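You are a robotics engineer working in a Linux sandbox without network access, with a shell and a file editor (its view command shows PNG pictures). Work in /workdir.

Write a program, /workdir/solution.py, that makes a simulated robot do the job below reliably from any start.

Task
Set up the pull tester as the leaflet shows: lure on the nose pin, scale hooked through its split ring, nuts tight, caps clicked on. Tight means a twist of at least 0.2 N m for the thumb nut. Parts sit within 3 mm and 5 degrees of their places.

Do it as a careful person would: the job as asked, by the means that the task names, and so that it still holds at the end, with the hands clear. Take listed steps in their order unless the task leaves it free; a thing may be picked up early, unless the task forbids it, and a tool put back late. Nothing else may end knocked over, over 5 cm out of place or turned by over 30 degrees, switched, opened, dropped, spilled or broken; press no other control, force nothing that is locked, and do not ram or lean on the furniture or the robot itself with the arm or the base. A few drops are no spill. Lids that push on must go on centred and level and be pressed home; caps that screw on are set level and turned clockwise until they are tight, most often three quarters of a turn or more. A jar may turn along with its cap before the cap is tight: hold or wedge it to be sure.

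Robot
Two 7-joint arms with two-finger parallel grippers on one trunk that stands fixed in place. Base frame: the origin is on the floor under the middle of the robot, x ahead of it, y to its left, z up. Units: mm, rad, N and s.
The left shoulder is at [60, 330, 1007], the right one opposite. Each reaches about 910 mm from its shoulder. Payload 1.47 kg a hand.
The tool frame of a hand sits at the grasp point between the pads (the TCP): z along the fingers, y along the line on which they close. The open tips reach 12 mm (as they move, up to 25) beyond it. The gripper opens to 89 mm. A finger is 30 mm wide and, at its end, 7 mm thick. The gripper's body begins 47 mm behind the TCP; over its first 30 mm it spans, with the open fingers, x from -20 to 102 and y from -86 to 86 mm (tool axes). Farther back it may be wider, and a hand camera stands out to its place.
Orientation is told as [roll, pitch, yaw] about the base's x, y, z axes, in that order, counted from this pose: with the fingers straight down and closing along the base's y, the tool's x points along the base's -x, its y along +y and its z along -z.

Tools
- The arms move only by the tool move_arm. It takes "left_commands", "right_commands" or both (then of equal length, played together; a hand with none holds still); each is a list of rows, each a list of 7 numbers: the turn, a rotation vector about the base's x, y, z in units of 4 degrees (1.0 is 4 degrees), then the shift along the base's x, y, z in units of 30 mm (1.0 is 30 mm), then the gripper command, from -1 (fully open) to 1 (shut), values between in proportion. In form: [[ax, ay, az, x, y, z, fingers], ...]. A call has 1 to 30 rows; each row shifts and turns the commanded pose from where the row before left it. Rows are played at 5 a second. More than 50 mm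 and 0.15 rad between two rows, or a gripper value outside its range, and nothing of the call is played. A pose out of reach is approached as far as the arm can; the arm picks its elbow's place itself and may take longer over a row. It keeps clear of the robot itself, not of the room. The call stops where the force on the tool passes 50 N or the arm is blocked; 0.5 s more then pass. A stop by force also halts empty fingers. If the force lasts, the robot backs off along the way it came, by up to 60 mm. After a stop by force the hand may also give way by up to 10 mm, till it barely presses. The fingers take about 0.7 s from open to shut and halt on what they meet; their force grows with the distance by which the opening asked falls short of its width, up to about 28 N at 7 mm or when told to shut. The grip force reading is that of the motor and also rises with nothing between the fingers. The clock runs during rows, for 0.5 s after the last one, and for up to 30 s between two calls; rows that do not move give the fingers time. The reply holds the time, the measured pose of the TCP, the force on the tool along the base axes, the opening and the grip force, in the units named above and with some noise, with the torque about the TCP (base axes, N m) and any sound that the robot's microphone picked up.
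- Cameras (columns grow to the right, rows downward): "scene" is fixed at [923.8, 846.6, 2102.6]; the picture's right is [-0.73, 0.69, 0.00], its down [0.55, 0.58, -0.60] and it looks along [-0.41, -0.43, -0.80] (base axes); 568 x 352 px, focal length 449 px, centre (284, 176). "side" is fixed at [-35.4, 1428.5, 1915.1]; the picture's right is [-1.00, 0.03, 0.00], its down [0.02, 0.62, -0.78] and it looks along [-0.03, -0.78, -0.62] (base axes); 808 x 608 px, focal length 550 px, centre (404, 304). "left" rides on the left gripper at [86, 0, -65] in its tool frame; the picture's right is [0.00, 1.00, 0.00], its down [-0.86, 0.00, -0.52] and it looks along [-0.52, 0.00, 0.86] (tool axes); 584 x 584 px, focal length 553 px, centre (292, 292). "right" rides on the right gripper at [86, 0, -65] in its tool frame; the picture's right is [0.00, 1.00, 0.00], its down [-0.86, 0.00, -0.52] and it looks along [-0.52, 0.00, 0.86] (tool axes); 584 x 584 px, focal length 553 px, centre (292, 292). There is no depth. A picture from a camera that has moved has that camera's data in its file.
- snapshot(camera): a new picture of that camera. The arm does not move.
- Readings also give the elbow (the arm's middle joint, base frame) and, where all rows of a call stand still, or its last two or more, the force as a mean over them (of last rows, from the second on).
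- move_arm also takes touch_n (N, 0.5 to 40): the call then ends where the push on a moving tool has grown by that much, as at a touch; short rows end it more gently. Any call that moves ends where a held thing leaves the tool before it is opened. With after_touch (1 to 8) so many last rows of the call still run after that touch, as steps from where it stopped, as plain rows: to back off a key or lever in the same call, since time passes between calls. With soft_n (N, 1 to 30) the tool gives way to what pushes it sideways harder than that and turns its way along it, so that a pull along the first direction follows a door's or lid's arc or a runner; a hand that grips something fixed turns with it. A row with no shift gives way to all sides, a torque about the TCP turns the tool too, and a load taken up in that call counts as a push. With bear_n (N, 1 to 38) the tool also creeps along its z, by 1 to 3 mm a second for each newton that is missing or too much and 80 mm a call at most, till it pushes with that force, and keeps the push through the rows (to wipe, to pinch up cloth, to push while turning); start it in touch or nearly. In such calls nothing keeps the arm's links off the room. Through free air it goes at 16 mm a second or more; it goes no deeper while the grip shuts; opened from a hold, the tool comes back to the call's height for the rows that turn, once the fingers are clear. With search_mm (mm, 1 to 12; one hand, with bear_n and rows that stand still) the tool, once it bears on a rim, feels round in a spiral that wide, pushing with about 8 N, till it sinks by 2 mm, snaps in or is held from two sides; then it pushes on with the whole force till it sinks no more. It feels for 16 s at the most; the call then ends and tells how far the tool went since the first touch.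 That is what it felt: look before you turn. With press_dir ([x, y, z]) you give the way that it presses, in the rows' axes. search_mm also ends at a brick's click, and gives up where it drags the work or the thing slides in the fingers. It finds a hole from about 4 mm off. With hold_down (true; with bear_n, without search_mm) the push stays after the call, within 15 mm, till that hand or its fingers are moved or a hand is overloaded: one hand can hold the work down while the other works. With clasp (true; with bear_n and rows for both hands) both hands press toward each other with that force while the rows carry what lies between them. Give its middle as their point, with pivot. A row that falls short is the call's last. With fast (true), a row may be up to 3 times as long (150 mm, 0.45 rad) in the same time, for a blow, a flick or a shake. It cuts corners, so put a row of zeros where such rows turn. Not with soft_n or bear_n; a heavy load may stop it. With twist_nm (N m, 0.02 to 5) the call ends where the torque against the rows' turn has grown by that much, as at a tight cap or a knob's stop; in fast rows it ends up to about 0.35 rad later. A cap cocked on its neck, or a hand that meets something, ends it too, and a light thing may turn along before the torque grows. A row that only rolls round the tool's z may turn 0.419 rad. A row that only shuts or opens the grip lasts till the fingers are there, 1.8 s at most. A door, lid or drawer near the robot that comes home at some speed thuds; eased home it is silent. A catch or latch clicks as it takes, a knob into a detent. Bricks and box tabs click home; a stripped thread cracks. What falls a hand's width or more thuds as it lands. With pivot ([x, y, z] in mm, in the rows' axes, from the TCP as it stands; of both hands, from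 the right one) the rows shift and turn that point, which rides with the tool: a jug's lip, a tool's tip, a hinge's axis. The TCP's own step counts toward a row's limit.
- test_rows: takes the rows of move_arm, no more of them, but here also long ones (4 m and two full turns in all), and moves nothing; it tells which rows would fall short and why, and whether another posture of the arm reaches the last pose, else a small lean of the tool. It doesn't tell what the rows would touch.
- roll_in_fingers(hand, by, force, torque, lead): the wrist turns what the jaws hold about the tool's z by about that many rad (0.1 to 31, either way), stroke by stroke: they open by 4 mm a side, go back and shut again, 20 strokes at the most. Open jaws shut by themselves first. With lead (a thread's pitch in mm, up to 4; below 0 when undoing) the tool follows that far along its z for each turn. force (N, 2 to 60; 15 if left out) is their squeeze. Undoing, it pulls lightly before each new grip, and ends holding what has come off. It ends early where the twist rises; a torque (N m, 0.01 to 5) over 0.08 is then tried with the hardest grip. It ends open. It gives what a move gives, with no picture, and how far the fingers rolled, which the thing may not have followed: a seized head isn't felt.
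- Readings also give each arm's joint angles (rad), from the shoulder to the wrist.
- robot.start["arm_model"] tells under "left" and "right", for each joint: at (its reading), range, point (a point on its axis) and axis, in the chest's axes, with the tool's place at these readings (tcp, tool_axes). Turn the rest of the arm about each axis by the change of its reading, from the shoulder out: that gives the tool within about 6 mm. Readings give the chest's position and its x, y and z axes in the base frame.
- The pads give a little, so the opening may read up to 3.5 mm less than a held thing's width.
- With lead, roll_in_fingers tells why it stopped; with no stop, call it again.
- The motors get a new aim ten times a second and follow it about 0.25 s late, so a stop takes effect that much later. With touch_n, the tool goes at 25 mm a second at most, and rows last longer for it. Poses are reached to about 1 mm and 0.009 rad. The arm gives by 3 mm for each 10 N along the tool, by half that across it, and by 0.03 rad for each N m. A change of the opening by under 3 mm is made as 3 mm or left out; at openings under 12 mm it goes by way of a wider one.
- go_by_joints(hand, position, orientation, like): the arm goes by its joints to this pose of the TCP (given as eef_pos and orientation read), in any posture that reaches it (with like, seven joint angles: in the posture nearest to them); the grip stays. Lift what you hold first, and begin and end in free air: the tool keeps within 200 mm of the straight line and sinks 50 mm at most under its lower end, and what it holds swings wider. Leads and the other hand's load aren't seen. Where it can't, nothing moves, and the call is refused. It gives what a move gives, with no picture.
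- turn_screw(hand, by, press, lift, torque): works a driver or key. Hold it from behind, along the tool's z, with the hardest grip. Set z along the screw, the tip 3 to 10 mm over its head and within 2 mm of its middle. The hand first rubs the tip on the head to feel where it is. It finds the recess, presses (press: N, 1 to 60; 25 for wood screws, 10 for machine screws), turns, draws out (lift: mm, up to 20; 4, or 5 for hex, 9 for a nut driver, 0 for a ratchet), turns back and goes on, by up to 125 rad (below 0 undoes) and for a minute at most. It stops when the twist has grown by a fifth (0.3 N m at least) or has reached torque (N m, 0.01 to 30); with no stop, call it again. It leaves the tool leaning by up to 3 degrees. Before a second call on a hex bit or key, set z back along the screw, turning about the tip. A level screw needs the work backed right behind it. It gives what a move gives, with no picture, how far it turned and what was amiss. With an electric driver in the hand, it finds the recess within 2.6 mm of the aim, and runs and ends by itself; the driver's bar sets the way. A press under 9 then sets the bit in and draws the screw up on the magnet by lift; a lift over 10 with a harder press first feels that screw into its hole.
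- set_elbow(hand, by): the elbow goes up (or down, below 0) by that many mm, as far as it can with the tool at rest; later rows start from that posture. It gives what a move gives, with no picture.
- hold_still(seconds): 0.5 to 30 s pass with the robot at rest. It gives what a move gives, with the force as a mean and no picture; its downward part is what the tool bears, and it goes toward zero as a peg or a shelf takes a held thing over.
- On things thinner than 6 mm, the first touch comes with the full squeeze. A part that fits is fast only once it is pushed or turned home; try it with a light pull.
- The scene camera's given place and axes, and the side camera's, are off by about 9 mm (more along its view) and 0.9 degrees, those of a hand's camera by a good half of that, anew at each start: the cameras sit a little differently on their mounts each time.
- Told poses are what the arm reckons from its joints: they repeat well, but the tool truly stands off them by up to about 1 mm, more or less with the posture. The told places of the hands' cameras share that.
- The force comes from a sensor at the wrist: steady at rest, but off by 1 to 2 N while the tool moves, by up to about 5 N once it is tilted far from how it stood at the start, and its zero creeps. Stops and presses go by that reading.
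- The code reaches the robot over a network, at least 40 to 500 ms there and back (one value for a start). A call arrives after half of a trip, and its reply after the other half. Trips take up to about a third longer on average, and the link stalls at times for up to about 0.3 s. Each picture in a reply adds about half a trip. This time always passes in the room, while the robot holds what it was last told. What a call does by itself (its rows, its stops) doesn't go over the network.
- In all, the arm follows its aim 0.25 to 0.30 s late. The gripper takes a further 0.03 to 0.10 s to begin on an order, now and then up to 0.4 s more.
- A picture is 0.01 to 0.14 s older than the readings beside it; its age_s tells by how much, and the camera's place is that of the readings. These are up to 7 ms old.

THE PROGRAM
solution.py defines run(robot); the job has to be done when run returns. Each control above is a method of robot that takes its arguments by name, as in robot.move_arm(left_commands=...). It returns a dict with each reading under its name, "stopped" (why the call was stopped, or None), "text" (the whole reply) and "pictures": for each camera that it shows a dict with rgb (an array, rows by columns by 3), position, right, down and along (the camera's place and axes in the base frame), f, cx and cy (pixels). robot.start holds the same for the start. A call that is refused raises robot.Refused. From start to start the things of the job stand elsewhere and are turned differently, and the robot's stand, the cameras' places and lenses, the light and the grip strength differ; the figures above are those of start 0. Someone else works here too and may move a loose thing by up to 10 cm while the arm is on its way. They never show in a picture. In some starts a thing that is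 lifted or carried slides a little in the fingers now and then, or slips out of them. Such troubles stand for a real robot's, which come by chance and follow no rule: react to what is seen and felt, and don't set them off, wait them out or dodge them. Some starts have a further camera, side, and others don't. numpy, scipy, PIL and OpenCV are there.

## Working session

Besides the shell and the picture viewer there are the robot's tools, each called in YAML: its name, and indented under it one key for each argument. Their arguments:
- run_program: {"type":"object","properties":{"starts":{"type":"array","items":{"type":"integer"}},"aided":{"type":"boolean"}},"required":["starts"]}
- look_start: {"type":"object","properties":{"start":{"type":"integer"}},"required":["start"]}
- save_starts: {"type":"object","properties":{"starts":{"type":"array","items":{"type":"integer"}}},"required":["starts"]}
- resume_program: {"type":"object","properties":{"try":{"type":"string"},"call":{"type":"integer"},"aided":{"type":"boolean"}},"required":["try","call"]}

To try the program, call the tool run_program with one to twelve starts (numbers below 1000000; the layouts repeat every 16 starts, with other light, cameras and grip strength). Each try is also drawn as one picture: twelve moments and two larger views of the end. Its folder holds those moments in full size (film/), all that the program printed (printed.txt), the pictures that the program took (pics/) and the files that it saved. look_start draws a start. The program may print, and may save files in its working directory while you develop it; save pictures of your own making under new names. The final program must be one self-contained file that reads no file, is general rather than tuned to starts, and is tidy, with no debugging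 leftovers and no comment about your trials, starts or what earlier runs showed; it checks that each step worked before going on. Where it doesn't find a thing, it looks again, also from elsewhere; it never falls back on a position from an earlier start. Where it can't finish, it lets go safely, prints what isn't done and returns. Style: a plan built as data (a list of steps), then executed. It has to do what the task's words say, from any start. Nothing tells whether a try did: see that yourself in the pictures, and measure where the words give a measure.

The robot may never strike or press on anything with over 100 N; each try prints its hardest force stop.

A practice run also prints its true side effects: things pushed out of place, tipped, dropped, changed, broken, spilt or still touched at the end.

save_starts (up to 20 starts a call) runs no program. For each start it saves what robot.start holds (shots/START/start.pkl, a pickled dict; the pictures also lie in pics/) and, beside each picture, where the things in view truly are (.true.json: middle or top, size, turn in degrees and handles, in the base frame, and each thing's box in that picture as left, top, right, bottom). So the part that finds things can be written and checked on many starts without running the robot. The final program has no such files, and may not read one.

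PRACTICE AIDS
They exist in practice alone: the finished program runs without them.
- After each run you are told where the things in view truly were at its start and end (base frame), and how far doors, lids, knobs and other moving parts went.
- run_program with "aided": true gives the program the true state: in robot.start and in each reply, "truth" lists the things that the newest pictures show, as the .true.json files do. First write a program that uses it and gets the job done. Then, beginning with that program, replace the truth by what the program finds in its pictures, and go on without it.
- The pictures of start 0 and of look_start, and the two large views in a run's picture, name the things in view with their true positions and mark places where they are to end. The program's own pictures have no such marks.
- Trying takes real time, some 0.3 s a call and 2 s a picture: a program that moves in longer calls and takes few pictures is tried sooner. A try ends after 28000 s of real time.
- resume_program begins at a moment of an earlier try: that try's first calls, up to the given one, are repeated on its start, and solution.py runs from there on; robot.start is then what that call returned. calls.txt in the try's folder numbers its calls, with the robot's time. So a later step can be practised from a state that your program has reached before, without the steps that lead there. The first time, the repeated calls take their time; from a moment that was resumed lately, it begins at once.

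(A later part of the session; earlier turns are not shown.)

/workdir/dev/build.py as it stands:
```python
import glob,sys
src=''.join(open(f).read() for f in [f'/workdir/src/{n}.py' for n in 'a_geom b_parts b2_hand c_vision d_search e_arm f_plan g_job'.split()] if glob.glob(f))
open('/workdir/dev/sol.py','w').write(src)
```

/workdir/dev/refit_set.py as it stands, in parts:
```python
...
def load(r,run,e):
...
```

```bash
cd /workdir; ls runs/015_start48; show(){ awk -v a=$2 -v b=$3 '$1>=a && $1<=b' runs/$1/mycalls.txt | cut -c1-260; echo; }; show 015_start48 526 545; show 016_start52 505 530;  show 015_start31 622 645; grep -h -i "cap" runs/015_start{48,31,22}/*.txt | grep -v "^[0-9]" | cut -c1-200 | head -20
```

```text
calls.txt
events.pkl
film
film.png
mycalls.txt
mylog.txt
pics
printed.txt
solution.py
526 1030.2 mo r n2 {'touch_n': 6} [753.2, -139.8, 844.5] [0.0, 0.169, -2.36] F[-0.4, 0.2, -0.6] M[-0.03, -0.06, -0.01] w18.7 27.8 
528 1032.0 mo r n1 {'touch_n': 6} [751.8, -139.8, 842.9] [0.002, 0.169, -2.358] F[-0.5, -0.1, -0.3] M[0.01, -0.07, -0.01] w18.7 27.5 
529 1035.0 mo r n11 {'touch_n': 4} [753.2, -139.4, 827.6] [-0.007, 0.173, -2.36] F[-0.5, 0.2, -0.1] M[-0.03, -0.07, -0.02] w18.7 27.6 stopped in row 11 (right hand): the force on the tool changed by as much as was asked; the commanded pose now lies on the row'
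530 1036.0 mo r n1  [753.3, -139.4, 827.7] [-0.007, 0.173, -2.36] F[-0.7, 0.1, -0.3] M[-0.01, -0.08, -0.02] w18.7 27.7 
532 1039.0 mo r n10 {'touch_n': 12} [753.6, -139.5, 827.6] [-0.007, 0.173, -2.36] F[-0.8, -0.2, 0.7] M[-0.02, -0.02, -0.01] w18.7 28.1 stopped in row 7 (right hand): the force on the tool changed by as much as was asked; the commanded pose now lies on the row'
533 1040.2 mo r n1  [753.3, -139.2, 826.8] [-0.007, 0.173, -2.36] F[-0.4, 0.2, -0.3] M[-0.02, -0.05, -0.01] w27.5 0.0 heard: snap
534 1042.5 mo r n7  [753.2, -139.1, 882.1] [-0.007, 0.173, -2.36] F[-0.4, 0.1, -0.7] M[-0.01, -0.05, -0.01] w27.5 0.0 
535 1044.2 mo r n1  [753.4, -139.1, 882.5] [-0.007, 0.173, -2.36] F[-0.4, 0.1, -0.5] M[-0.02, -0.04, -0.01] w88.4 0.1 
536 1046.2 go r n0  [726.7, -115.1, 911.1] [0.337, 0.218, -2.285] F[-0.3, 0.0, -0.6] M[-0.01, -0.05, 0.0] w88.4 0.0 
537 1047.3 mo r n1  [726.7, -115.1, 911.0] [0.335, 0.218, -2.285] F[-0.3, 0.2, -0.6] M[-0.04, -0.05, -0.02] w88.4 0.1 
539 1050.4 go r n0  [739.8, -179.5, 907.6] [-0.417, 0.295, 3.012] F[-0.2, 0.0, -0.7] M[0.03, -0.04, -0.01] w88.4 0.0 
540 1051.4 mo r n1  [739.7, -179.3, 907.5] [-0.416, 0.297, 3.014] F[-0.1, 0.1, -0.6] M[0.03, -0.02, -0.01] w88.4 0.0 
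542 1055.8 go r n0  [640.7, -15.0, 891.0] [-0.12, 0.111, -2.368] F[-0.3, 0.3, -0.9] M[-0.02, -0.03, 0.0] w88.4 0.0 
543 1056.8 mo r n1  [640.8, -15.3, 891.3] [-0.124, 0.112, -2.37] F[-0.2, 0.1, -0.4] M[-0.01, -0.01, -0.01] w88.4 0.1 
545 1059.7 go r n0  [582.9, 14.8, 880.7] [0.396, -0.045, -1.588] F[-0.4, 0.0, -0.7] M[-0.01, -0.08, 0.0] w88.4 0.1 

505 892.6 mo r n1  [498.9, -42.9, 771.4] [0.002, 0.175, -0.52] F[0.2, 0.5, -0.1] M[-0.06, 0.03, 0.02] w18.7 27.2 
506 895.4 mo r n10  [498.7, -43.5, 887.0] [0.0, 0.175, -0.52] F[-0.3, 0.1, -0.4] M[-0.01, -0.03, 0.02] w18.7 28.0 
507 898.6 go r n0  [706.5, -37.1, 887.2] [-0.002, 0.176, -2.354] F[0.0, 0.4, -0.2] M[-0.04, 0.0, 0.01] w18.7 28.1 
508 899.4 mo r n1  [706.5, -37.0, 886.3] [-0.002, 0.175, -2.353] F[0.1, 0.7, -0.5] M[-0.09, 0.0, 0.0] w18.7 28.4 
509 901.7 mo r n2 {'touch_n': 6} [706.3, -36.8, 846.1] [-0.002, 0.176, -2.362] F[-0.1, 0.3, -0.1] M[-0.03, -0.01, 0.01] w18.7 27.8 
511 903.0 mo r n1 {'touch_n': 6} [706.7, -36.7, 843.5] [-0.002, 0.176, -2.362] F[-0.1, 0.4, -0.3] M[-0.04, -0.02, 0.01] w18.7 28.0 
512 906.2 mo r n13 {'touch_n': 4} [707.2, -37.1, 828.9] [-0.002, 0.178, -2.362] F[-0.4, 0.2, 2.7] M[-0.07, 0.03, 0.01] w18.7 28.3 
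513 907.1 mo r n1  [707.2, -37.1, 828.9] [-0.002, 0.178, -2.362] F[-0.4, 0.4, 2.7] M[-0.08, 0.02, 0.0] w18.7 28.2 
515 908.6 mo r n1  [706.7, -37.3, 827.1] [-0.002, 0.178, -2.362] F[0.1, 0.1, -0.1] M[-0.01, 0.01, 0.01] w28.1 0.0 heard: snap
516 910.8 mo r n7  [707.0, -37.8, 882.2] [0.0, 0.178, -2.362] F[-0.1, 0.2, -0.2] M[-0.02, -0.02, 0.01] w28.1 0.2 
517 912.3 mo r n1  [707.0, -37.3, 882.3] [-0.002, 0.178, -2.362] F[-0.1, 0.2, -0.1] M[-0.01, -0.01, 0.01] w88.9 0.1 
518 914.2 go r n0  [676.4, -16.8, 910.8] [0.335, 0.22, -2.281] F[-0.1, 0.3, 0.1] M[-0.02, 0.0, 0.01] w88.9 0.0 
519 915.1 mo r n1  [676.3, -16.4, 910.8] [0.333, 0.22, -2.281] F[0.0, 0.2, 0.2] M[-0.01, 0.02, 0.0] w88.9 0.0 
521 917.7 go r n0  [689.2, -80.3, 907.6] [-0.417, 0.295, 3.014] F[-0.3, 0.2, -0.1] M[-0.01, -0.04, -0.01] w88.9 0.3 
522 918.5 mo r n1  [689.3, -80.3, 907.3] [-0.415, 0.295, 3.016] F[-0.1, 0.1, 0.0] M[0.0, -0.01, 0.01] w88.9 0.1 
524 922.6 go r n0  [716.2, -32.9, 882.2] [0.002, 0.15, -2.618] F[-0.1, 0.0, 0.0] M[0.02, -0.03, 0.01] w88.9 0.0 
525 923.4 mo r n1  [716.2, -32.5, 882.6] [0.0, 0.152, -2.62] F[-0.2, -0.1, 0.1] M[0.03, -0.03, 0.01] w88.9 0.1 
526 925.0 mo r n1 {'touch_n': 6} [715.4, -32.6, 859.8] [0.0, 0.152, -2.62] F[-0.1, 0.0, 0.0] M[0.01, -0.02, 0.01] w88.9 0.1 
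527 926.5 mo r n1  [715.4, -32.6, 859.8] [0.0, 0.152, -2.62] F[-0.4, 0.1, 0.1] M[-0.01, -0.06, 0.01] w0.0 23.0 
528 929.2 mo r n11 {'touch_n': 4} [716.3, -31.0, 839.9] [0.0, 0.15, -2.611] F[0.0, -0.1, 0.6] M[0.02, -0.01, 0.02] w0.0 22.4 stopped in row 10 (right hand): the force on the tool changed by as much as was asked; the commanded pose now lies on the row's line, a
529 932.3 mo r n12 {'bear_n': 26} [716.9, -29.8, 839.3] [0.0, 0.155, -2.611] F[-12.7, -3.8, 26.6] M[-0.25, 0.53, -0.06] w0.0 21.9 
530 934.4 mo r n6  [715.8, -32.3, 860.1] [0.0, 0.15, -2.611] F[0.2, 0.4, 0.3] M[-0.05, 0.03, 0.02] w0.0 23.3 

623 1301.1 mo r n10 {'touch_n': 12} [756.6, -36.0, 830.3] [0.0, 0.347, -2.349] F[-0.3, 0.4, 1.2] M[-0.13, 0.07, -0.03] w18.7 24.8 stopped in row 8 (right hand): the force on the tool changed by as much as was asked; the commanded pose now lies on the row's lin
624 1302.5 mo r n1  [756.4, -36.1, 829.9] [0.0, 0.347, -2.349] F[0.0, 0.6, 0.4] M[-0.11, 0.04, -0.03] w27.7 0.1 
625 1305.0 mo r n7  [756.8, -35.9, 883.9] [-0.002, 0.342, -2.351] F[0.2, 0.7, 0.1] M[-0.12, 0.06, -0.03] w27.7 0.0 
626 1306.8 mo r n1  [756.7, -35.8, 883.7] [-0.002, 0.342, -2.351] F[-0.2, 0.8, 0.0] M[-0.13, 0.0, -0.05] w88.9 0.0 
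627 1309.7 go r n0  [726.1, -16.4, 910.4] [0.335, 0.216, -2.279] F[0.1, 0.7, 0.8] M[-0.11, 0.09, -0.03] w88.9 0.0 
628 1311.7 mo r n1  [725.9, -16.2, 911.4] [0.335, 0.216, -2.279] F[0.2, 1.0, 0.8] M[-0.15, 0.1, -0.06] w88.9 0.1 
630 1314.8 go r n0  [738.3, -79.7, 907.7] [-0.417, 0.297, 3.016] F[-0.1, 1.0, 0.4] M[-0.16, 0.04, -0.07] w88.9 0.1 
631 1316.0 mo r n1  [738.7, -80.1, 907.5] [-0.414, 0.298, 3.018] F[-0.2, 0.7, 0.8] M[-0.15, 0.05, -0.06] w88.9 0.0 
633 1322.4 go r n0  [756.8, -34.5, 884.7] [-0.002, -0.445, 1.046] F[-0.3, 0.6, 0.3] M[-0.12, -0.01, -0.05] w88.9 0.0 
634 1323.5 mo r n1  [756.7, -34.7, 884.5] [-0.002, -0.445, 1.046] F[-0.1, 0.4, 0.4] M[-0.09, 0.03, -0.03] w88.9 0.0 
635 1325.4 mo r n1 {'touch_n': 6} [756.9, -34.4, 861.9] [0.005, -0.45, 1.044] F[-0.1, 0.7, 0.4] M[-0.13, 0.02, -0.03] w88.9 0.1 
636 1327.1 mo r n1  [756.9, -34.5, 861.9] [0.0, -0.457, 1.046] F[-0.2, 0.5, 0.1] M[-0.09, 0.01, -0.04] w0.0 18.4 
637 1330.2 mo r n11 {'touch_n': 4} [757.4, -34.5, 841.9] [0.007, -0.449, 1.052] F[0.1, 0.7, 1.2] M[-0.16, 0.07, -0.02] w0.0 19.3 stopped in row 11 (right hand): the force on the tool changed by as much as was asked; the commanded pose now lies on the row's lin
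638 1333.6 mo r n12 {'bear_n': 26} [760.5, -31.5, 838.1] [-0.009, -0.47, 1.058] F[-6.3, -0.1, 25.4] M[-0.13, 0.29, -0.06] w0.0 18.9 
639 1336.2 mo r n8  [756.7, -34.4, 857.9] [-0.003, -0.447, 1.054] F[-0.4, 0.8, 0.6] M[-0.15, 0.0, -0.06] w0.0 19.0 heard: snap
640 1338.2 mo r n1  [756.8, -34.3, 858.1] [-0.004, -0.448, 1.055] F[-0.4, 0.7, 0.2] M[-0.11, -0.01, -0.06] w88.9 0.0 
641 1340.7 go r n0  [725.1, -58.7, 911.2] [-0.335, 0.22, 2.281] F[-0.1, 0.9, 0.5] M[-0.14, 0.05, -0.05] w88.9 0.0 
642 1341.8 mo r n1  [725.1, -58.3, 911.1] [-0.337, 0.218, 2.282] F[-0.6, 0.6, 0.6] M[-0.1, -0.02, -0.05] w88.9 0.1 
644 1345.0 go r n0  [715.7, 7.9, 899.6] [0.517, 0.48, -2.889] F[-0.4, 0.8, 0.6] M[-0.06, 0.04, -0.03] w88.9 0.1 
645 1346.2 mo r n1  [715.3, 8.4, 899.5] [0.515, 0.48, -2.89] F[-0.5, 0.7, 0.8] M[-0.05, 0.05, -0.01] w88.9 0.1 
```

```bash
cd /workdir; show(){ awk -v a=$2 -v b=$3 '$1>=a && $1<=b' runs/$1/mycalls.txt | cut -c1-290; echo; }; awk '/===== lever/{f=1} f' runs/016_start59/mylog.txt | head -50 | cut -c1-200; grep -n "bear_n': 8" runs/01[456]_*/mycalls.txt | cut -c1-330 | sed 's/runs.//; s/mycalls.txt:[0-9]*://; s/M\[[^]]*\]//; s/stopped in row . (.* hand)://; s/the .* tool went since the first touch/went/' | cut -c1-250
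```

```text
375 723s 106c  ===== lever
383 738s 107c  refit lever at [ 643.8 -293.3  771.4] tilt 0.2 /0 err [0.8 0.7 0.4] dyaw -0 moved 1.0
383 738s 109c  carry right w 19.7 lean 10>10 tip [5.3 0.  5.3] last
387 748s 110c  confirm True [-0.8  0.3  0.2]
395 766s 110c  bed moved [-1.15 -0.9  -0.06  0.14] now [704.33  43.62 764.18]
395 766s 110c  load slid [-0.3 -0.2 -0.1] [-0.1 -0.3  0.3] off [ 0.8  0.5 30. ] [ 0.1  0.5 -0.4]
398 789s 110c    > the right tool went since the first touch: [-0.7, 0.5, -1.6]
400 790s 111c  bed moved [ 0.24  0.07 -0.05 -0.36] now [704.57  43.69 764.13]
400 790s 111c  load slid [ 1.1  0.1 -5.3] [ 0.1 -5.6 -0. ] off [1.  0.7 6. ] [-0.5  6.4 -0.5]
402 792s 111c  bed moved [ 1.19 -0.97 -0.01 -0.89] now [705.76  42.72 764.12]
402 792s 111c  load slid [ 0.1 -0.1  0.5] [-0.   1.1  0.1] off [-2.2  2.  23.3] [-1.   6.3  0.3]
405 808s 111c    > the right tool went since the first touch: [-2.7, 1.2, -21.0] / stopped in row 3 (right hand): it sank and bears again, or is held from two sides; the commanded pose is now the meas
407 810s 111c  bed moved [ 0.82 -0.56 -0.1  -0.  ] now [706.57  42.15 764.02]
407 810s 111c  load slid [-0.   0.  -0.2] [-0.1 -0.7 -0.3] off [-4.1  2.2  6.1] [-0.6  5.5  0.1]
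409 812s 112c  bed moved [-1.09  1.79 -0.11 -0.68] now [705.51  43.95 763.91]
409 812s 112c  load slid [-0.  -0.   0.1] [-0.1  0.3  0.1] off [-0.8 -1.7 33.4] [-0.7  5.2  0.6]
412 829s 112c    > the right tool went since the first touch: [-3.7, -0.2, -21.0] / stopped in row 3 (right hand): it sank and bears again, or is held from two sides; the commanded pose is now the mea
414 830s 112c  bed moved [-1.05  0.09  0.03  0.68] now [704.47  44.08 763.95]
414 830s 112c  load slid [ 0.1  0.1 -0.2] [-0.  -0.1 -0.2] off [-3.3  0.6  5.7] [-1.5  4.7 -0.4]
416 833s 113c  bed moved [ 0.58 -0.49 -0.17 -0.63] now [705.04  43.58 763.78]
416 833s 113c  load slid [ 0.1 -0.  -0.2] [-0.2 -0.1 -0. ] off [-2.4  0.3 33.3] [-1.7  4.7  0.2]
419 854s 113c    > the right tool went since the first touch: [0.9, 0.6, 0.0]
421 855s 113c  bed moved [-0.41 -1.2  -0.1   0.17] now [704.6   42.39 763.68]
421 855s 113c  load slid [-0.1  0.   0.1] [-0.1 -0.1 -0.1] off [ 4.3  1.8 23. ] [-0.4 -0.  -1.5]
422 857s 113c  SETBACK the lever does not go into its place
427 868s 114c  load slid [-0.5 -0.1  0.4] [-0.1 -0.4  0.1] off [ -45.6 -195.     5.8] [ -0.5  -0.1 106.5]
437 884s 116c  refit lever at [ 644.8 -293.9  770.3] tilt 0.2 /0 err [ 0.8  0.1 -0.7] dyaw -0 moved 1.3
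437 884s 117c  carry right w 19.7 lean 10>10 tip [-5.2  0.   7. ] last
449 911s 119c  bed moved [-0.43  0.98 -0.11 -0.13] now [704.19  43.39 763.58]
449 911s 119c  load slid [ 0.1  0.3 -0.2] [-0.2 -0.1 -0.2] off [ 0.6 -1.3 29.8] [-0.2 -0.1  0.4]
452 924s 119c    > the right tool went since the first touch: [-1.3, 0.6, -20.1] / stopped in row 3 (right hand): it sank and bears again, or is held from two sides; the commanded pose is now the meas
454 925s 119c  bed moved [ 0.24 -0.24  0.11  0.57] now [704.43  43.14 763.68]
454 925s 119c  load slid [ 0.2  0.  -0.4] [-0.6 -0.2 -0.2] off [-3.9  1.5  4.3] [-1.2  4.2 -0.3]
456 928s 120c  bed moved [-0.58  0.27 -0.08 -0.85] now [703.86  43.42 763.6 ]
456 928s 120c  load slid [-0.2  0.1  0. ] [-0.2 -0.3  0. ] off [-1.   0.8 32.6] [-1.5  4.4  0.5]
459 941s 120c    > the right tool went since the first touch: [-2.9, 0.3, -20.0] / stopped in row 3 (right hand): it sank and bears again, or is held from two sides; the commanded pose is now the meas
461 942s 120c  bed moved [ 0.14 -0.51  0.01  0.18] now [703.98  42.9  763.61]
461 942s 120c  load slid [ 0.3 -0.  -0.6] [-0.4 -0.5 -0.2] off [-3.4  1.7  4.1] [-1.6  3.7 -0.1]
463 944s 120c  bed moved [-0.74  1.31 -0.03 -0.04] now [703.28  44.23 763.58]
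463 944s 120c  load slid [-0.2  0.1 -0.1] [-0.3 -0.3 -0. ] off [-2.5  0.5 32.5] [-1.8  4.1 -0.1]
466 957s 120c    > the right tool went since the first touch: [-2.2, 0.9, -19.8] / stopped in row 3 (right hand): it sank and bears again, or is held from two sides; the commanded pose is now the meas
468 958s 121c  bed moved [ 0.79 -0.79 -0.06  0.03] now [704.05  43.42 763.52]
468 958s 121c  load slid [ 0.3 -0.  -0.5] [-0.1 -0.3 -0.1] off [-3.7  1.1  4.2] [-1.   3.8  0.1]
470 961s 121c  bed moved [-0.82  0.8  -0.13 -0.01] now [703.25  44.24 763.39]
470 961s 121c  load slid [-0.1  0.  -0.1] [-0.1 -0.3  0. ] off [-2.5  0.2 32.9] [-1.1  4.1  0.1]
473 974s 121c    > the right tool went since the first touch: [-0.3, 3.9, -19.6] / stopped in row 3 (right hand): it sank and bears again, or is held from two sides; the commanded pose is now the meas
475 975s 122c  bed moved [ 0.7  -0.01  0.08 -0.09] now [703.95  44.21 763.48]
475 975s 122c  load slid [ 0.3 -0.  -0.6] [ 0.1 -0.4  0. ] off [-3.4 -0.   5. ] [-1.   4.2  0.1]
476 978s 122c  SETBACK the lever does not go into its place
481 989s 122c  load slid [-0.1 -0.3 -0.3] [ 0.5 -0.4  0.5] off [ -43.2 -196.9    6. ] [ -0.4   1.  106.3]
014_start13/147 345.0 mo r n3 {'bear_n': 8} [639.1, 0.7, 830.6] [0.004, -0.703, -0.037] F[1.0, 0.6, 8.0]  w16.1 28.0 went: [-5.6, -1.3, -2.0]
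014_start13/154 369.0 mo r n3 {'bear_n': 8} [642.0, 2.0, 829.1] [-0.042, -0.688, 0.057] F[-2.0, -4.3, 9.8]  w16.1 28.0 went: [1.2, 0.4, -1.8]
014_start13/161 393.1 mo r n3 {'bear_n': 8} [641.5, -1.5, 828.0] [0.005, -0.695, 0.021] F[5.4, 2.1, 6.7]  w16.4 27.8 went: [-1.2, -3.4, -1.3]
014_start13/168 417.8 mo r n3 {'bear_n': 8} [640.8, -1.2, 825.0] [0.0, -0.784, 0.004] F[5.3, 10.0, 5.5]  w16.4 27.9 went: [3.8, -2.1, -1.8]
014_start35/473 879.9 mo r n3 {'bear_n': 8} [787.6, -136.7, 794.2] [0.005, 0.169, -3.109] F[-4.6, -1.4, 7.7]  w19.9 28.0 went: [1.6, 0.5, -0.4]
014_start35/506 944.2 mo r n3 {'bear_n': 8} [787.7, -130.0, 809.1] [0.002, 0.353, -2.358] F[-0.2, -0.3, 0.7]  w16.0 27.8 went: [0.3, 5.3, -9.9] /  it sank and bears again, or is held from two sides; the commanded pose is now
014_start35/515 958.0 mo r n3 {'bear_n': 8} [787.6, -131.3, 809.1] [0.006, 0.362, -2.354] F[-0.4, -0.4, 0.5]  w16.0 27.7 went: [1.1, 5.3, -10.0] /  it sank and bears again, or is held from two sides; the commanded pose is no
014_start35/522 969.7 mo r n3 {'bear_n': 8} [788.5, -131.9, 809.0] [0.0, 0.361, -2.354] F[-0.1, -0.3, 0.3]  w16.0 27.8 went: [0.2, 4.2, -10.0] /  it sank and bears again, or is held from two sides; the commanded pose is now 
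014_start35/570 1071.5 mo r n3 {'bear_n': 8} [793.1, -137.9, 818.7] [-0.004, 0.357, -2.613] F[-0.8, 2.2, 5.8]  w16.0 27.8 went: [5.1, -1.8, 0.6]
014_start35/579 1096.0 mo r n3 {'bear_n': 8} [792.1, -141.7, 818.4] [-0.009, 0.368, -2.618] F[-1.1, -0.2, 8.0]  w16.0 27.5 went: [1.6, -4.1, -0.1]
014_start35/616 1170.8 mo r n3 {'bear_n': 8} [788.1, -142.4, 822.2] [0.0, 0.345, -2.616] F[-2.7, -0.5, 8.3]  w16.0 28.6 went: [3.5, -4.4, 0.1]
014_start35/625 1180.2 mo r n3 {'bear_n': 8} [777.3, -140.1, 813.4] [0.01, 0.305, -2.611] F[0.8, -0.8, 0.3]  w16.0 28.2 went: [-0.8, -1.1, -6.6] /  it sank and bears again, or is held from two sides; the commanded pose is n
014_start35/632 1194.0 mo r n3 {'bear_n': 8} [777.1, -139.6, 813.7] [0.026, 0.302, -2.599] F[-0.1, -0.7, 0.8]  w16.0 28.2 went: [-4.2, 0.2, -7.6] /  it sank and bears again, or is held from two sides; the commanded pose is 
014_start36/553 1173.3 mo l n3 {'bear_n': 8} [667.7, 151.2, 808.8] [-0.026, 0.002, 1.574] F[0.5, -1.8, 1.1]  w16.1 24.2 went: [-1.8, 0.0, 0.3] /  it sank and bears again, or is held from two sides; the commanded pose is now
014_start36/607 1294.4 mo l n3 {'bear_n': 8} [668.5, 150.4, 807.7] [-0.028, -0.003, 1.566] F[-1.6, -1.5, 8.8]  w16.1 24.4 went: [-1.1, -0.4, -0.1]
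014_start36/917 1972.4 mo l n3 {'bear_n': 8} [667.3, 77.4, 816.6] [-0.049, -0.017, 1.574] F[-1.9, 3.6, 9.5]  w16.1 25.2 went: [-2.1, -1.4, -1.5]
014_start36/970 2079.5 mo l n3 {'bear_n': 8} [667.5, 78.2, 817.2] [-0.03, 0.014, 1.574] F[1.8, -0.7, -0.2]  w16.1 24.7 went: [-1.6, 0.6, 0.3] /  it sank and bears again, or is held from two sides; the commanded pose is now the
014_start36/977 2091.6 mo l n3 {'bear_n': 8} [669.5, 77.1, 817.0] [-0.002, -0.007, 1.569] F[0.9, -0.4, 0.7]  w16.1 24.9 went: [-0.4, 1.0, -10.0] /  it sank and bears again, or is held from two sides; the commanded pose is now
014_start39/980 1715.1 mo r n3 {'bear_n': 8} [627.0, -75.7, 811.7] [0.0, -0.166, 0.077] F[-0.1, -0.6, -0.7]  w19.9 28.1 went: [-2.7, 2.5, -5.8] / stops so far: 2 /  it sank and bears again, or is held from two sides; the c
014_start41/345 656.4 mo l n3 {'bear_n': 8} [672.0, 148.7, 838.0] [0.016, -0.353, 1.038] F[-0.4, 0.2, 0.9]  w24.8 24.7 went: [-0.7, 0.7, -5.4] /  it sank and bears again, or is held from two sides; the commanded pose is now th
014_start46/839 1879.6 mo r n3 {'bear_n': 8} [705.4, -109.9, 815.7] [-0.012, -0.698, 1.585] F[-0.3, 1.3, 0.1]  w18.8 27.9 went: [0.5, 0.3, -9.9] / heard: snap /  it sank and bears again, or is held from two sides; the co
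014_start46/927 2059.6 mo l n3 {'bear_n': 8} [666.8, 102.8, 809.2] [0.007, 0.005, -3.136] F[0.2, 0.4, -0.2]  w15.8 27.6 went: [-1.8, 0.8, 0.3] /  it sank and bears again, or is held from two sides; the commanded pose is no
015_start31/98 229.2 mo l n3 {'bear_n': 8} [749.9, 199.9, 791.4] [-0.005, 0.168, 3.138] F[2.5, 0.0, 5.1]  w56.2 24.5 went: [-1.0, -0.8, -0.5]
015_start31/499 1034.7 mo r n3 {'bear_n': 8} [779.3, -36.7, 798.0] [-0.002, -0.34, 0.034] F[0.5, 0.5, 1.3]  w20.2 24.5 went: [-1.9, -0.1, -22.1] /  it sank and bears again, or is held from two sides; the commanded pose is
015_start37/314 512.8 mo l n3 {'bear_n': 8} [677.0, 196.9, 835.5] [0.0, 0.017, 2.363] F[-0.3, 0.7, 0.0]  w24.9 28.0 went: [-0.5, 0.1, -0.7] /  it sank and bears again, or is held from two sides; the commanded pose is now th
015_start40/461 816.9 mo r n3 {'bear_n': 8} [735.2, -86.2, 793.8] [0.007, 0.18, 3.14] F[-2.0, -3.1, 8.6]  w19.9 28.2 went: [-0.7, 0.7, -0.3]
015_start40/591 1034.6 mo l n3 {'bear_n': 8} [667.2, 101.7, 808.6] [0.033, -0.004, -1.573] F[0.1, -0.4, 0.9]  w16.1 27.9 went: [-2.0, 0.1, 0.3] /  it sank and bears again, or is held from two sides; the commanded pose is now
015_start48/332 642.2 mo l n3 {'bear_n': 8} [722.9, 104.8, 837.5] [0.024, 0.161, 1.828] F[-0.3, -1.0, 1.1]  w25.5 28.1 went: [-0.3, 0.2, -5.2] /  it sank and bears again, or is held from two sides; the commanded pose is now t
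015_start48/431 854.3 mo r n3 {'bear_n': 8} [787.8, -136.4, 793.6] [0.007, 0.171, -3.138] F[-0.9, -0.2, 0.4]  w20.0 27.7 went: [0.8, 0.7, -0.1] /  it sank and bears again, or is held from two sides; the commanded pose is no
016_start50/243 454.5 mo l n3 {'bear_n': 8} [755.4, 200.9, 821.3] [0.005, -0.496, -0.006] F[-0.5, 0.2, 1.0]  w21.9 24.5 went: [2.5, 0.8, -38.0] /  it sank and bears again, or is held from two sides; the commanded pose is now 
016_start50/446 780.0 mo l n3 {'bear_n': 8} [725.4, 205.2, 834.3] [0.007, -0.005, 1.309] F[0.1, -0.5, 0.5]  w24.8 25.3 went: [-0.3, 1.4, -6.5] /  it sank and bears again, or is held from two sides; the commanded pose is now th
016_start57/173 343.4 mo r n3 {'bear_n': 8} [676.6, 149.5, 816.0] [0.021, -0.698, 0.0] F[-0.3, 0.5, 0.3]  w22.1 27.9 went: [-1.4, -1.3, -0.1] /  it sank and bears again, or is held from two sides; the commanded pose is now t
016_start59/398 788.7 mo r n3 {'bear_n': 8} [736.4, -85.6, 794.3] [0.012, 0.173, -3.133] F[2.6, -11.2, 9.4]  w19.9 27.9 went: [-0.7, 0.5, -1.6]
016_start59/405 807.6 mo r n3 {'bear_n': 8} [731.0, -85.7, 795.0] [0.012, 0.183, -3.138] F[1.1, 0.1, 1.6]  w19.9 27.7 went: [-2.7, 1.2, -21.0] /  it sank and bears again, or is held from two sides; the commanded pose is 
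016_start59/412 828.9 mo r n3 {'bear_n': 8} [729.4, -85.6, 794.8] [0.024, 0.192, 3.138] F[1.5, -0.9, 1.6]  w19.9 27.6 went: [-3.7, -0.2, -21.0] /  it sank and bears again, or is held from two sides; the commanded pose is no
016_start59/419 854.0 mo r n3 {'bear_n': 8} [734.3, -87.7, 815.5] [-0.002, 0.278, 3.105] F[0.6, -2.0, 8.2]  w19.9 27.7 went: [0.9, 0.6, 0.0]
016_start59/452 923.9 mo r n3 {'bear_n': 8} [720.5, -85.7, 796.0] [0.007, 0.108, 3.128] F[1.2, -0.5, 2.2]  w19.9 27.9 went: [-1.3, 0.6, -20.1] /  it sank and bears again, or is held from two sides; the commanded pose is now
016_start59/459 940.7 mo r n3 {'bear_n': 8} [718.5, -85.9, 795.9] [0.002, 0.129, 3.119] F[1.4, -1.7, 1.3]  w19.9 28.1 went: [-2.9, 0.3, -20.0] /  it sank and bears again, or is held from two sides; the commanded pose is now
016_start59/466 957.0 mo r n3 {'bear_n': 8} [718.0, -86.3, 795.7] [-0.016, 0.14, 3.119] F[1.1, -1.4, 1.8]  w19.9 28.1 went: [-2.2, 0.9, -19.8] /  it sank and bears again, or is held from two sides; the commanded pose is now
016_start59/473 973.9 mo r n3 {'bear_n': 8} [717.9, -86.6, 796.0] [-0.016, 0.148, 3.117] F[1.7, -0.6, 1.7]  w19.9 27.6 went: [-0.3, 3.9, -19.6] /  it sank and bears again, or is held from two sides; the commanded pose is no
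016_start59/508 1047.5 mo r n3 {'bear_n': 8} [718.5, -85.6, 796.9] [0.007, 0.113, 3.119] F[1.0, -1.2, 1.9]  w19.9 27.6 went: [-1.5, 1.1, -19.6] /  it sank and bears again, or is held from two sides; the commanded pose is no
016_start59/515 1063.9 mo r n3 {'bear_n': 8} [718.1, -85.9, 796.3] [0.004, 0.126, 3.119] F[1.2, -1.4, 1.8]  w19.9 27.5 went: [-2.3, 0.3, -19.9] /  it sank and bears again, or is held from two sides; the commanded pose is now
016_start59/522 1080.5 mo r n3 {'bear_n': 8} [717.9, -86.5, 796.3] [-0.019, 0.14, 3.115] F[1.0, -0.9, 2.0]  w19.9 27.7 went: [-1.3, 0.7, -19.7] /  it sank and bears again, or is held from two sides; the commanded pose is no
016_start59/529 1097.1 mo r n3 {'bear_n': 8} [717.4, -87.0, 796.2] [-0.028, 0.154, 3.11] F[0.7, -0.8, 2.0]  w19.9 28.4 went: [-2.0, -0.6, -19.8] /  it sank and bears again, or is held from two sides; the commanded pose is n
016_start59/564 1176.5 mo r n3 {'bear_n': 8} [727.4, -86.5, 797.8] [0.0, -0.127, -0.012] F[1.2, -1.3, 2.0]  w19.9 27.6 went: [-2.8, 0.4, -20.3] /  it sank and bears again, or is held from two sides; the commanded pose is no
016_start59/571 1192.9 mo r n3 {'bear_n': 8} [726.8, -85.8, 797.7] [-0.021, -0.146, -0.018] F[0.3, -1.5, 1.8]  w19.9 28.1 went: [-2.3, 1.5, -20.2] /  it sank and bears again, or is held from two sides; the commanded pose i
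016_start59/578 1209.2 mo r n3 {'bear_n': 8} [726.6, -86.1, 798.0] [-0.019, -0.156, -0.002] F[0.1, -1.4, 1.2]  w19.9 27.6 went: [-3.3, 0.2, -19.9] /  it sank and bears again, or is held from two sides; the commanded pose is
016_start59/585 1221.9 mo r n3 {'bear_n': 8} [726.8, -86.3, 797.6] [-0.002, -0.159, 0.002] F[0.0, -1.1, 1.2]  w19.9 28.1 went: [-2.6, -1.9, -20.0] /  it sank and bears again, or is held from two sides; the commanded pose i
016_start59/620 1302.6 mo r n3 {'bear_n': 8} [722.3, -85.6, 798.4] [-0.018, -0.311, -0.009] F[1.2, -1.3, 2.8]  w19.9 28.2 went: [-5.0, -0.5, -19.8] /  it sank and bears again, or is held from two sides; the commanded pose i
016_start59/627 1318.4 mo r n3 {'bear_n': 8} [721.3, -86.7, 798.5] [-0.007, -0.351, -0.014] F[1.2, -0.6, 2.5]  w19.9 28.2 went: [-2.8, -1.1, -19.5] /  it sank and bears again, or is held from two sides; the commanded pose i
016_start59/634 1345.1 mo r n3 {'bear_n': 8} [718.9, -86.1, 797.1] [-0.016, -0.398, -0.028] F[4.5, -6.0, 5.6]  w19.9 28.0 went: [-0.6, 1.1, -2.4]
016_start59/673 1435.0 mo r n3 {'bear_n': 8} [720.3, -87.5, 796.7] [-0.011, 0.138, 3.087] F[0.7, -0.3, 2.3]  w19.9 28.2 went: [0.7, -0.6, -5.1] /  it sank and bears again, or is held from two sides; the commanded pose is no
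016_start59/680 1451.5 mo r n3 {'bear_n': 8} [717.2, -88.0, 797.0] [-0.023, 0.178, 3.08] F[0.3, -1.0, 1.8]  w19.9 27.6 went: [-0.7, -0.5, -3.9] /  it sank and bears again, or is held from two sides; the commanded pose is no
016_start59/689 1464.9 mo r n3 {'bear_n': 8} [714.4, -88.4, 798.2] [-0.016, 0.227, 3.081] F[0.8, -0.4, 1.9]  w19.9 28.4 went: [1.6, 0.3, -7.5] /  it sank and bears again, or is held from two sides; the commanded pose is now
```

```bash
cd /workdir; cat dev/refit_set.py | head -30; python3 dev/build.py; ./dev/x 100 <<'EOF'
R=pickle.load(open('/tmp/bed.pkl','rb'))
for run in ('016_start50','016_start57'):
    print(run); print(' | '.join('%d%s r%.2f d%.0f e%.1f m%.1f'%(x[1],x[2][0],x[3],x[4],x[5],x[7]) for x in R if x[0]==run))
EOF
```

```text
from rp import *
import multiprocessing as mp
def load(r,run,e):
    j=r.job(e); f='/tmp/cal_%s.pkl'%run
    if os.path.exists(f) and run.startswith('013'):
        lens,table=pickle.load(open(f,'rb'))
        for a,l in zip(j.arms,lens): a.lens=l
        dz=table-j.room.table
        for t in j.room.things: t.T[2,3]+=dz
        j.room.table=table
    V=[r.view(n) for n in e['views']]
    D.truth=list({(t['name'],tuple(t['centre'])):t for v in V for t in v.truth}.values())
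    return j,V
def one(run,kinds=None,upto=10**9):
    r=Run(run,upto); out=[]; last=None
    for e in r.E:
        if e['what']!='refit': continue
        first=e['state']['n']!=last; last=e['state']['n']
        if kinds and e['state']['things'][e['thing']][0] not in kinds: continue
        j,V=load(r,run,e); t=j.room.things[e['thing']]; m,h=e['args']
        there=[x for x in D.truth if NAMES.get(x['name']) is t.kind and np.abs(x['centre']-m)[:2].max()<h[0]]
        ok=j.refit(t,V,m,h); s=cmp(t) if ok else 'LOST '+t.kind.name+' '+str(m.round())
        bad=('BAD' in s) or (not ok and there)
        out.append((run,last,first,t.kind.name,bool(bad),s,None,bool(there)))
    return out
def main(runs,kinds=None,all=False):
    with mp.Pool(2) as p: R=sum(p.starmap(one,[(r,kinds,520 if r=='014_start39' else 10**9) for r in runs],1),[])
    pickle.dump(R,open('/tmp/refits.pkl','wb'))
    for run,n,first,k,bad,s,q,there in R:
        if bad or all: print(run[:3],run[9:],n,'*' if first else ' ',s,q and np.round(q,2))
016_start50
73h r0.54 d108 e1.4 m1.3 | 77h r0.58 d86 e1.4 m0.3 | 86r r0.65 d659 e1.0 m0.0 | 93r r0.61 d74 e1.2 m0.2 | 111r r0.70 d757 e0.6 m0.1 | 114r r0.71 d1225 e0.4 m0.2 | 151r r0.64 d175 e1.2 m0.0 | 159r r0.62 d228 e1.1 m0.1 | 167r r0.61 d229 e1.1 m0.1 | 183r r0.61 d222 e1.8 m0.1 | 191r r0.65 d276 e1.3 m0.1 | 214h r0.72 d161 e3.5 m2.8 | 240h r0.61 d151 e3.0 m1.1 | 245h r0.52 d178 e0.5 m3.3 | 254r r0.66 d728 e0.2 m0.0 | 273h r0.64 d108 e0.6 m0.7 | 277h r0.64 d89 e0.3 m0.2 | 286r r0.67 d749 e0.2 m0.1 | 423r r0.71 d668 e1.8 m0.0 | 443h r0.71 d143 e0.7 m1.1 | 448h r0.71 d136 e0.5 m0.2 | 457r r0.69 d515 e0.7 m0.0 | 526r r0.73 d573 e1.3 m0.0 | 548h r0.72 d104 e0.6 m0.9 | 552h r0.67 d123 e0.6 m0.4 | 561r r0.69 d473 e0.3 m0.0 | 567r r0.60 d20 e1.4 m0.3 | 579h r0.70 d57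 e0.5 m1.6 | 583h r0.68 d54 e0.3 m0.2 | 592r r0.71 d489 e0.3 m0.0 | 608r r0.69 d492 e0.4 m0.0 | 651h r0.63 d56 e0.1 m0.4 | 655h r0.62 d81 e0.2 m0.2 | 664r r0.74 d695 e0.3 m0.0 | 671r r0.66 d450 e0.7 m0.1 | 683h r0.72 d21 e0.7 m1.3 | 687h r0.68 d13 e0.9 m0.2 | 696r r0.66 d332 e0.6 m0.0 | 712r r0.73 d395 e0.5 m0.1 | 719r r0.70 d533 e0.5 m0.0 | 733h r0.71 d68 e1.4 m1.1 | 737h r0.68 d8 e1.4 m0.3 | 746r r0.72 d548 e1.4 m0.0 | 768h r0.67 d130 e0.7 m0.7 | 772h r0.67 d125 e1.0 m0.5 | 781r r0.71 d544 e0.6 m0.0 | 787r r0.56 d144 e1.0 m0.0 | 801h r0.75 d192 e0.9 m0.5 | 806h r0.68 d137 e0.5 m0.4 | 815r r0.65 d502 e1.2 m0.0 | 821r r0.65 d290 e1.4 m0.0 | 827r r0.69 d497 e0.9 m0.0
016_start57
61r r0.52 d141 e0.6 m0.6 | 74h r0.49 d127 e1.4 m1.4 | 78h r0.47 d132 e0.8 m0.6 | 87r r0.63 d626 e0.3 m0.0 | 108h r0.65 d156 e0.8 m0.6 | 112h r0.62 d179 e1.2 m0.4 | 122r r0.65 d654 e0.7 m0.1 | 144h r0.72 d535 e0.6 m1.3 | 155r r0.70 d662 e0.6 m0.1 | 170h r0.56 d234 e0.6 m0.2 | 175h r0.55 d169 e0.5 m0.2 | 185r r0.69 d613 e0.6 m0.0 | 191r r0.60 d325 e0.6 m0.0 | 205h r0.61 d81 e0.2 m0.7 | 209h r0.59 d61 e0.3 m0.1 | 218r r0.67 d726 e0.6 m0.1 | 327r r0.65 d664 e0.5 m0.1 | 334r r0.49 d167 e1.5 m0.1 | 347h r0.58 d139 e0.7 m1.4 | 351h r0.60 d120 e0.5 m0.2 | 360r r0.71 d508 e1.3 m0.0 | 430r r0.71 d654 e1.2 m0.0 | 438r r0.51 d52 e1.8 m0.0 | 452h r0.47 d98 e1.6 m0.3 | 456h r0.54 d66 e1.4 m0.3 | 465r r0.63 d388 e1.4 m0.0 | 473r r0.65 d75 e2.0 m0.1 | 485h r0.56 d152 e1.0 m1.7 | 489h r0.56 d113 e1.1 m0.2 | 498r r0.64 d455 e1.3 m0.0 | 512r r0.67 d423 e1.7 m0.0 | 530h r0.55 d225 e1.3 m0.6 | 540r r0.66 d391 e1.6 m0.0 | 554h r0.61 d142 e1.3 m0.4 | 558h r0.64 d124 e1.5 m0.3 | 567r r0.74 d620 e1.1 m0.0 | 573r r0.55 d167 e0.7 m0.1 | 587h r0.58 d62 e0.8 m0.4 | 591h r0.57 d60 e0.8 m0.1 | 600r r0.67 d476 e1.2 m0.0 | 614r r0.65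 d485 e1.3 m0.0 | 620r r0.68 d506 e1.2 m0.0 | 634h r0.67 d68 e1.2 m0.1 | 638h r0.73 d38 e1.2 m0.4 | 647r r0.68 d527 e0.7 m0.0 | 665h r0.67 d124 e1.0 m0.8 | 669h r0.54 d103 e1.1 m0.1 | 678r r0.64 d515 e1.5 m0.0 | 685r r0.49 d142 e1.1 m0.0 | 697h r0.72 d182 e1.2 m0.4 | 702h r0.64 d91 e1.0 m0.3 | 711r r0.68 d472 e1.0 m0.0 | 717r r0.63 d280 e0.8 m0.0 | 723r r0.66 d484 e0.9 m0.0
```

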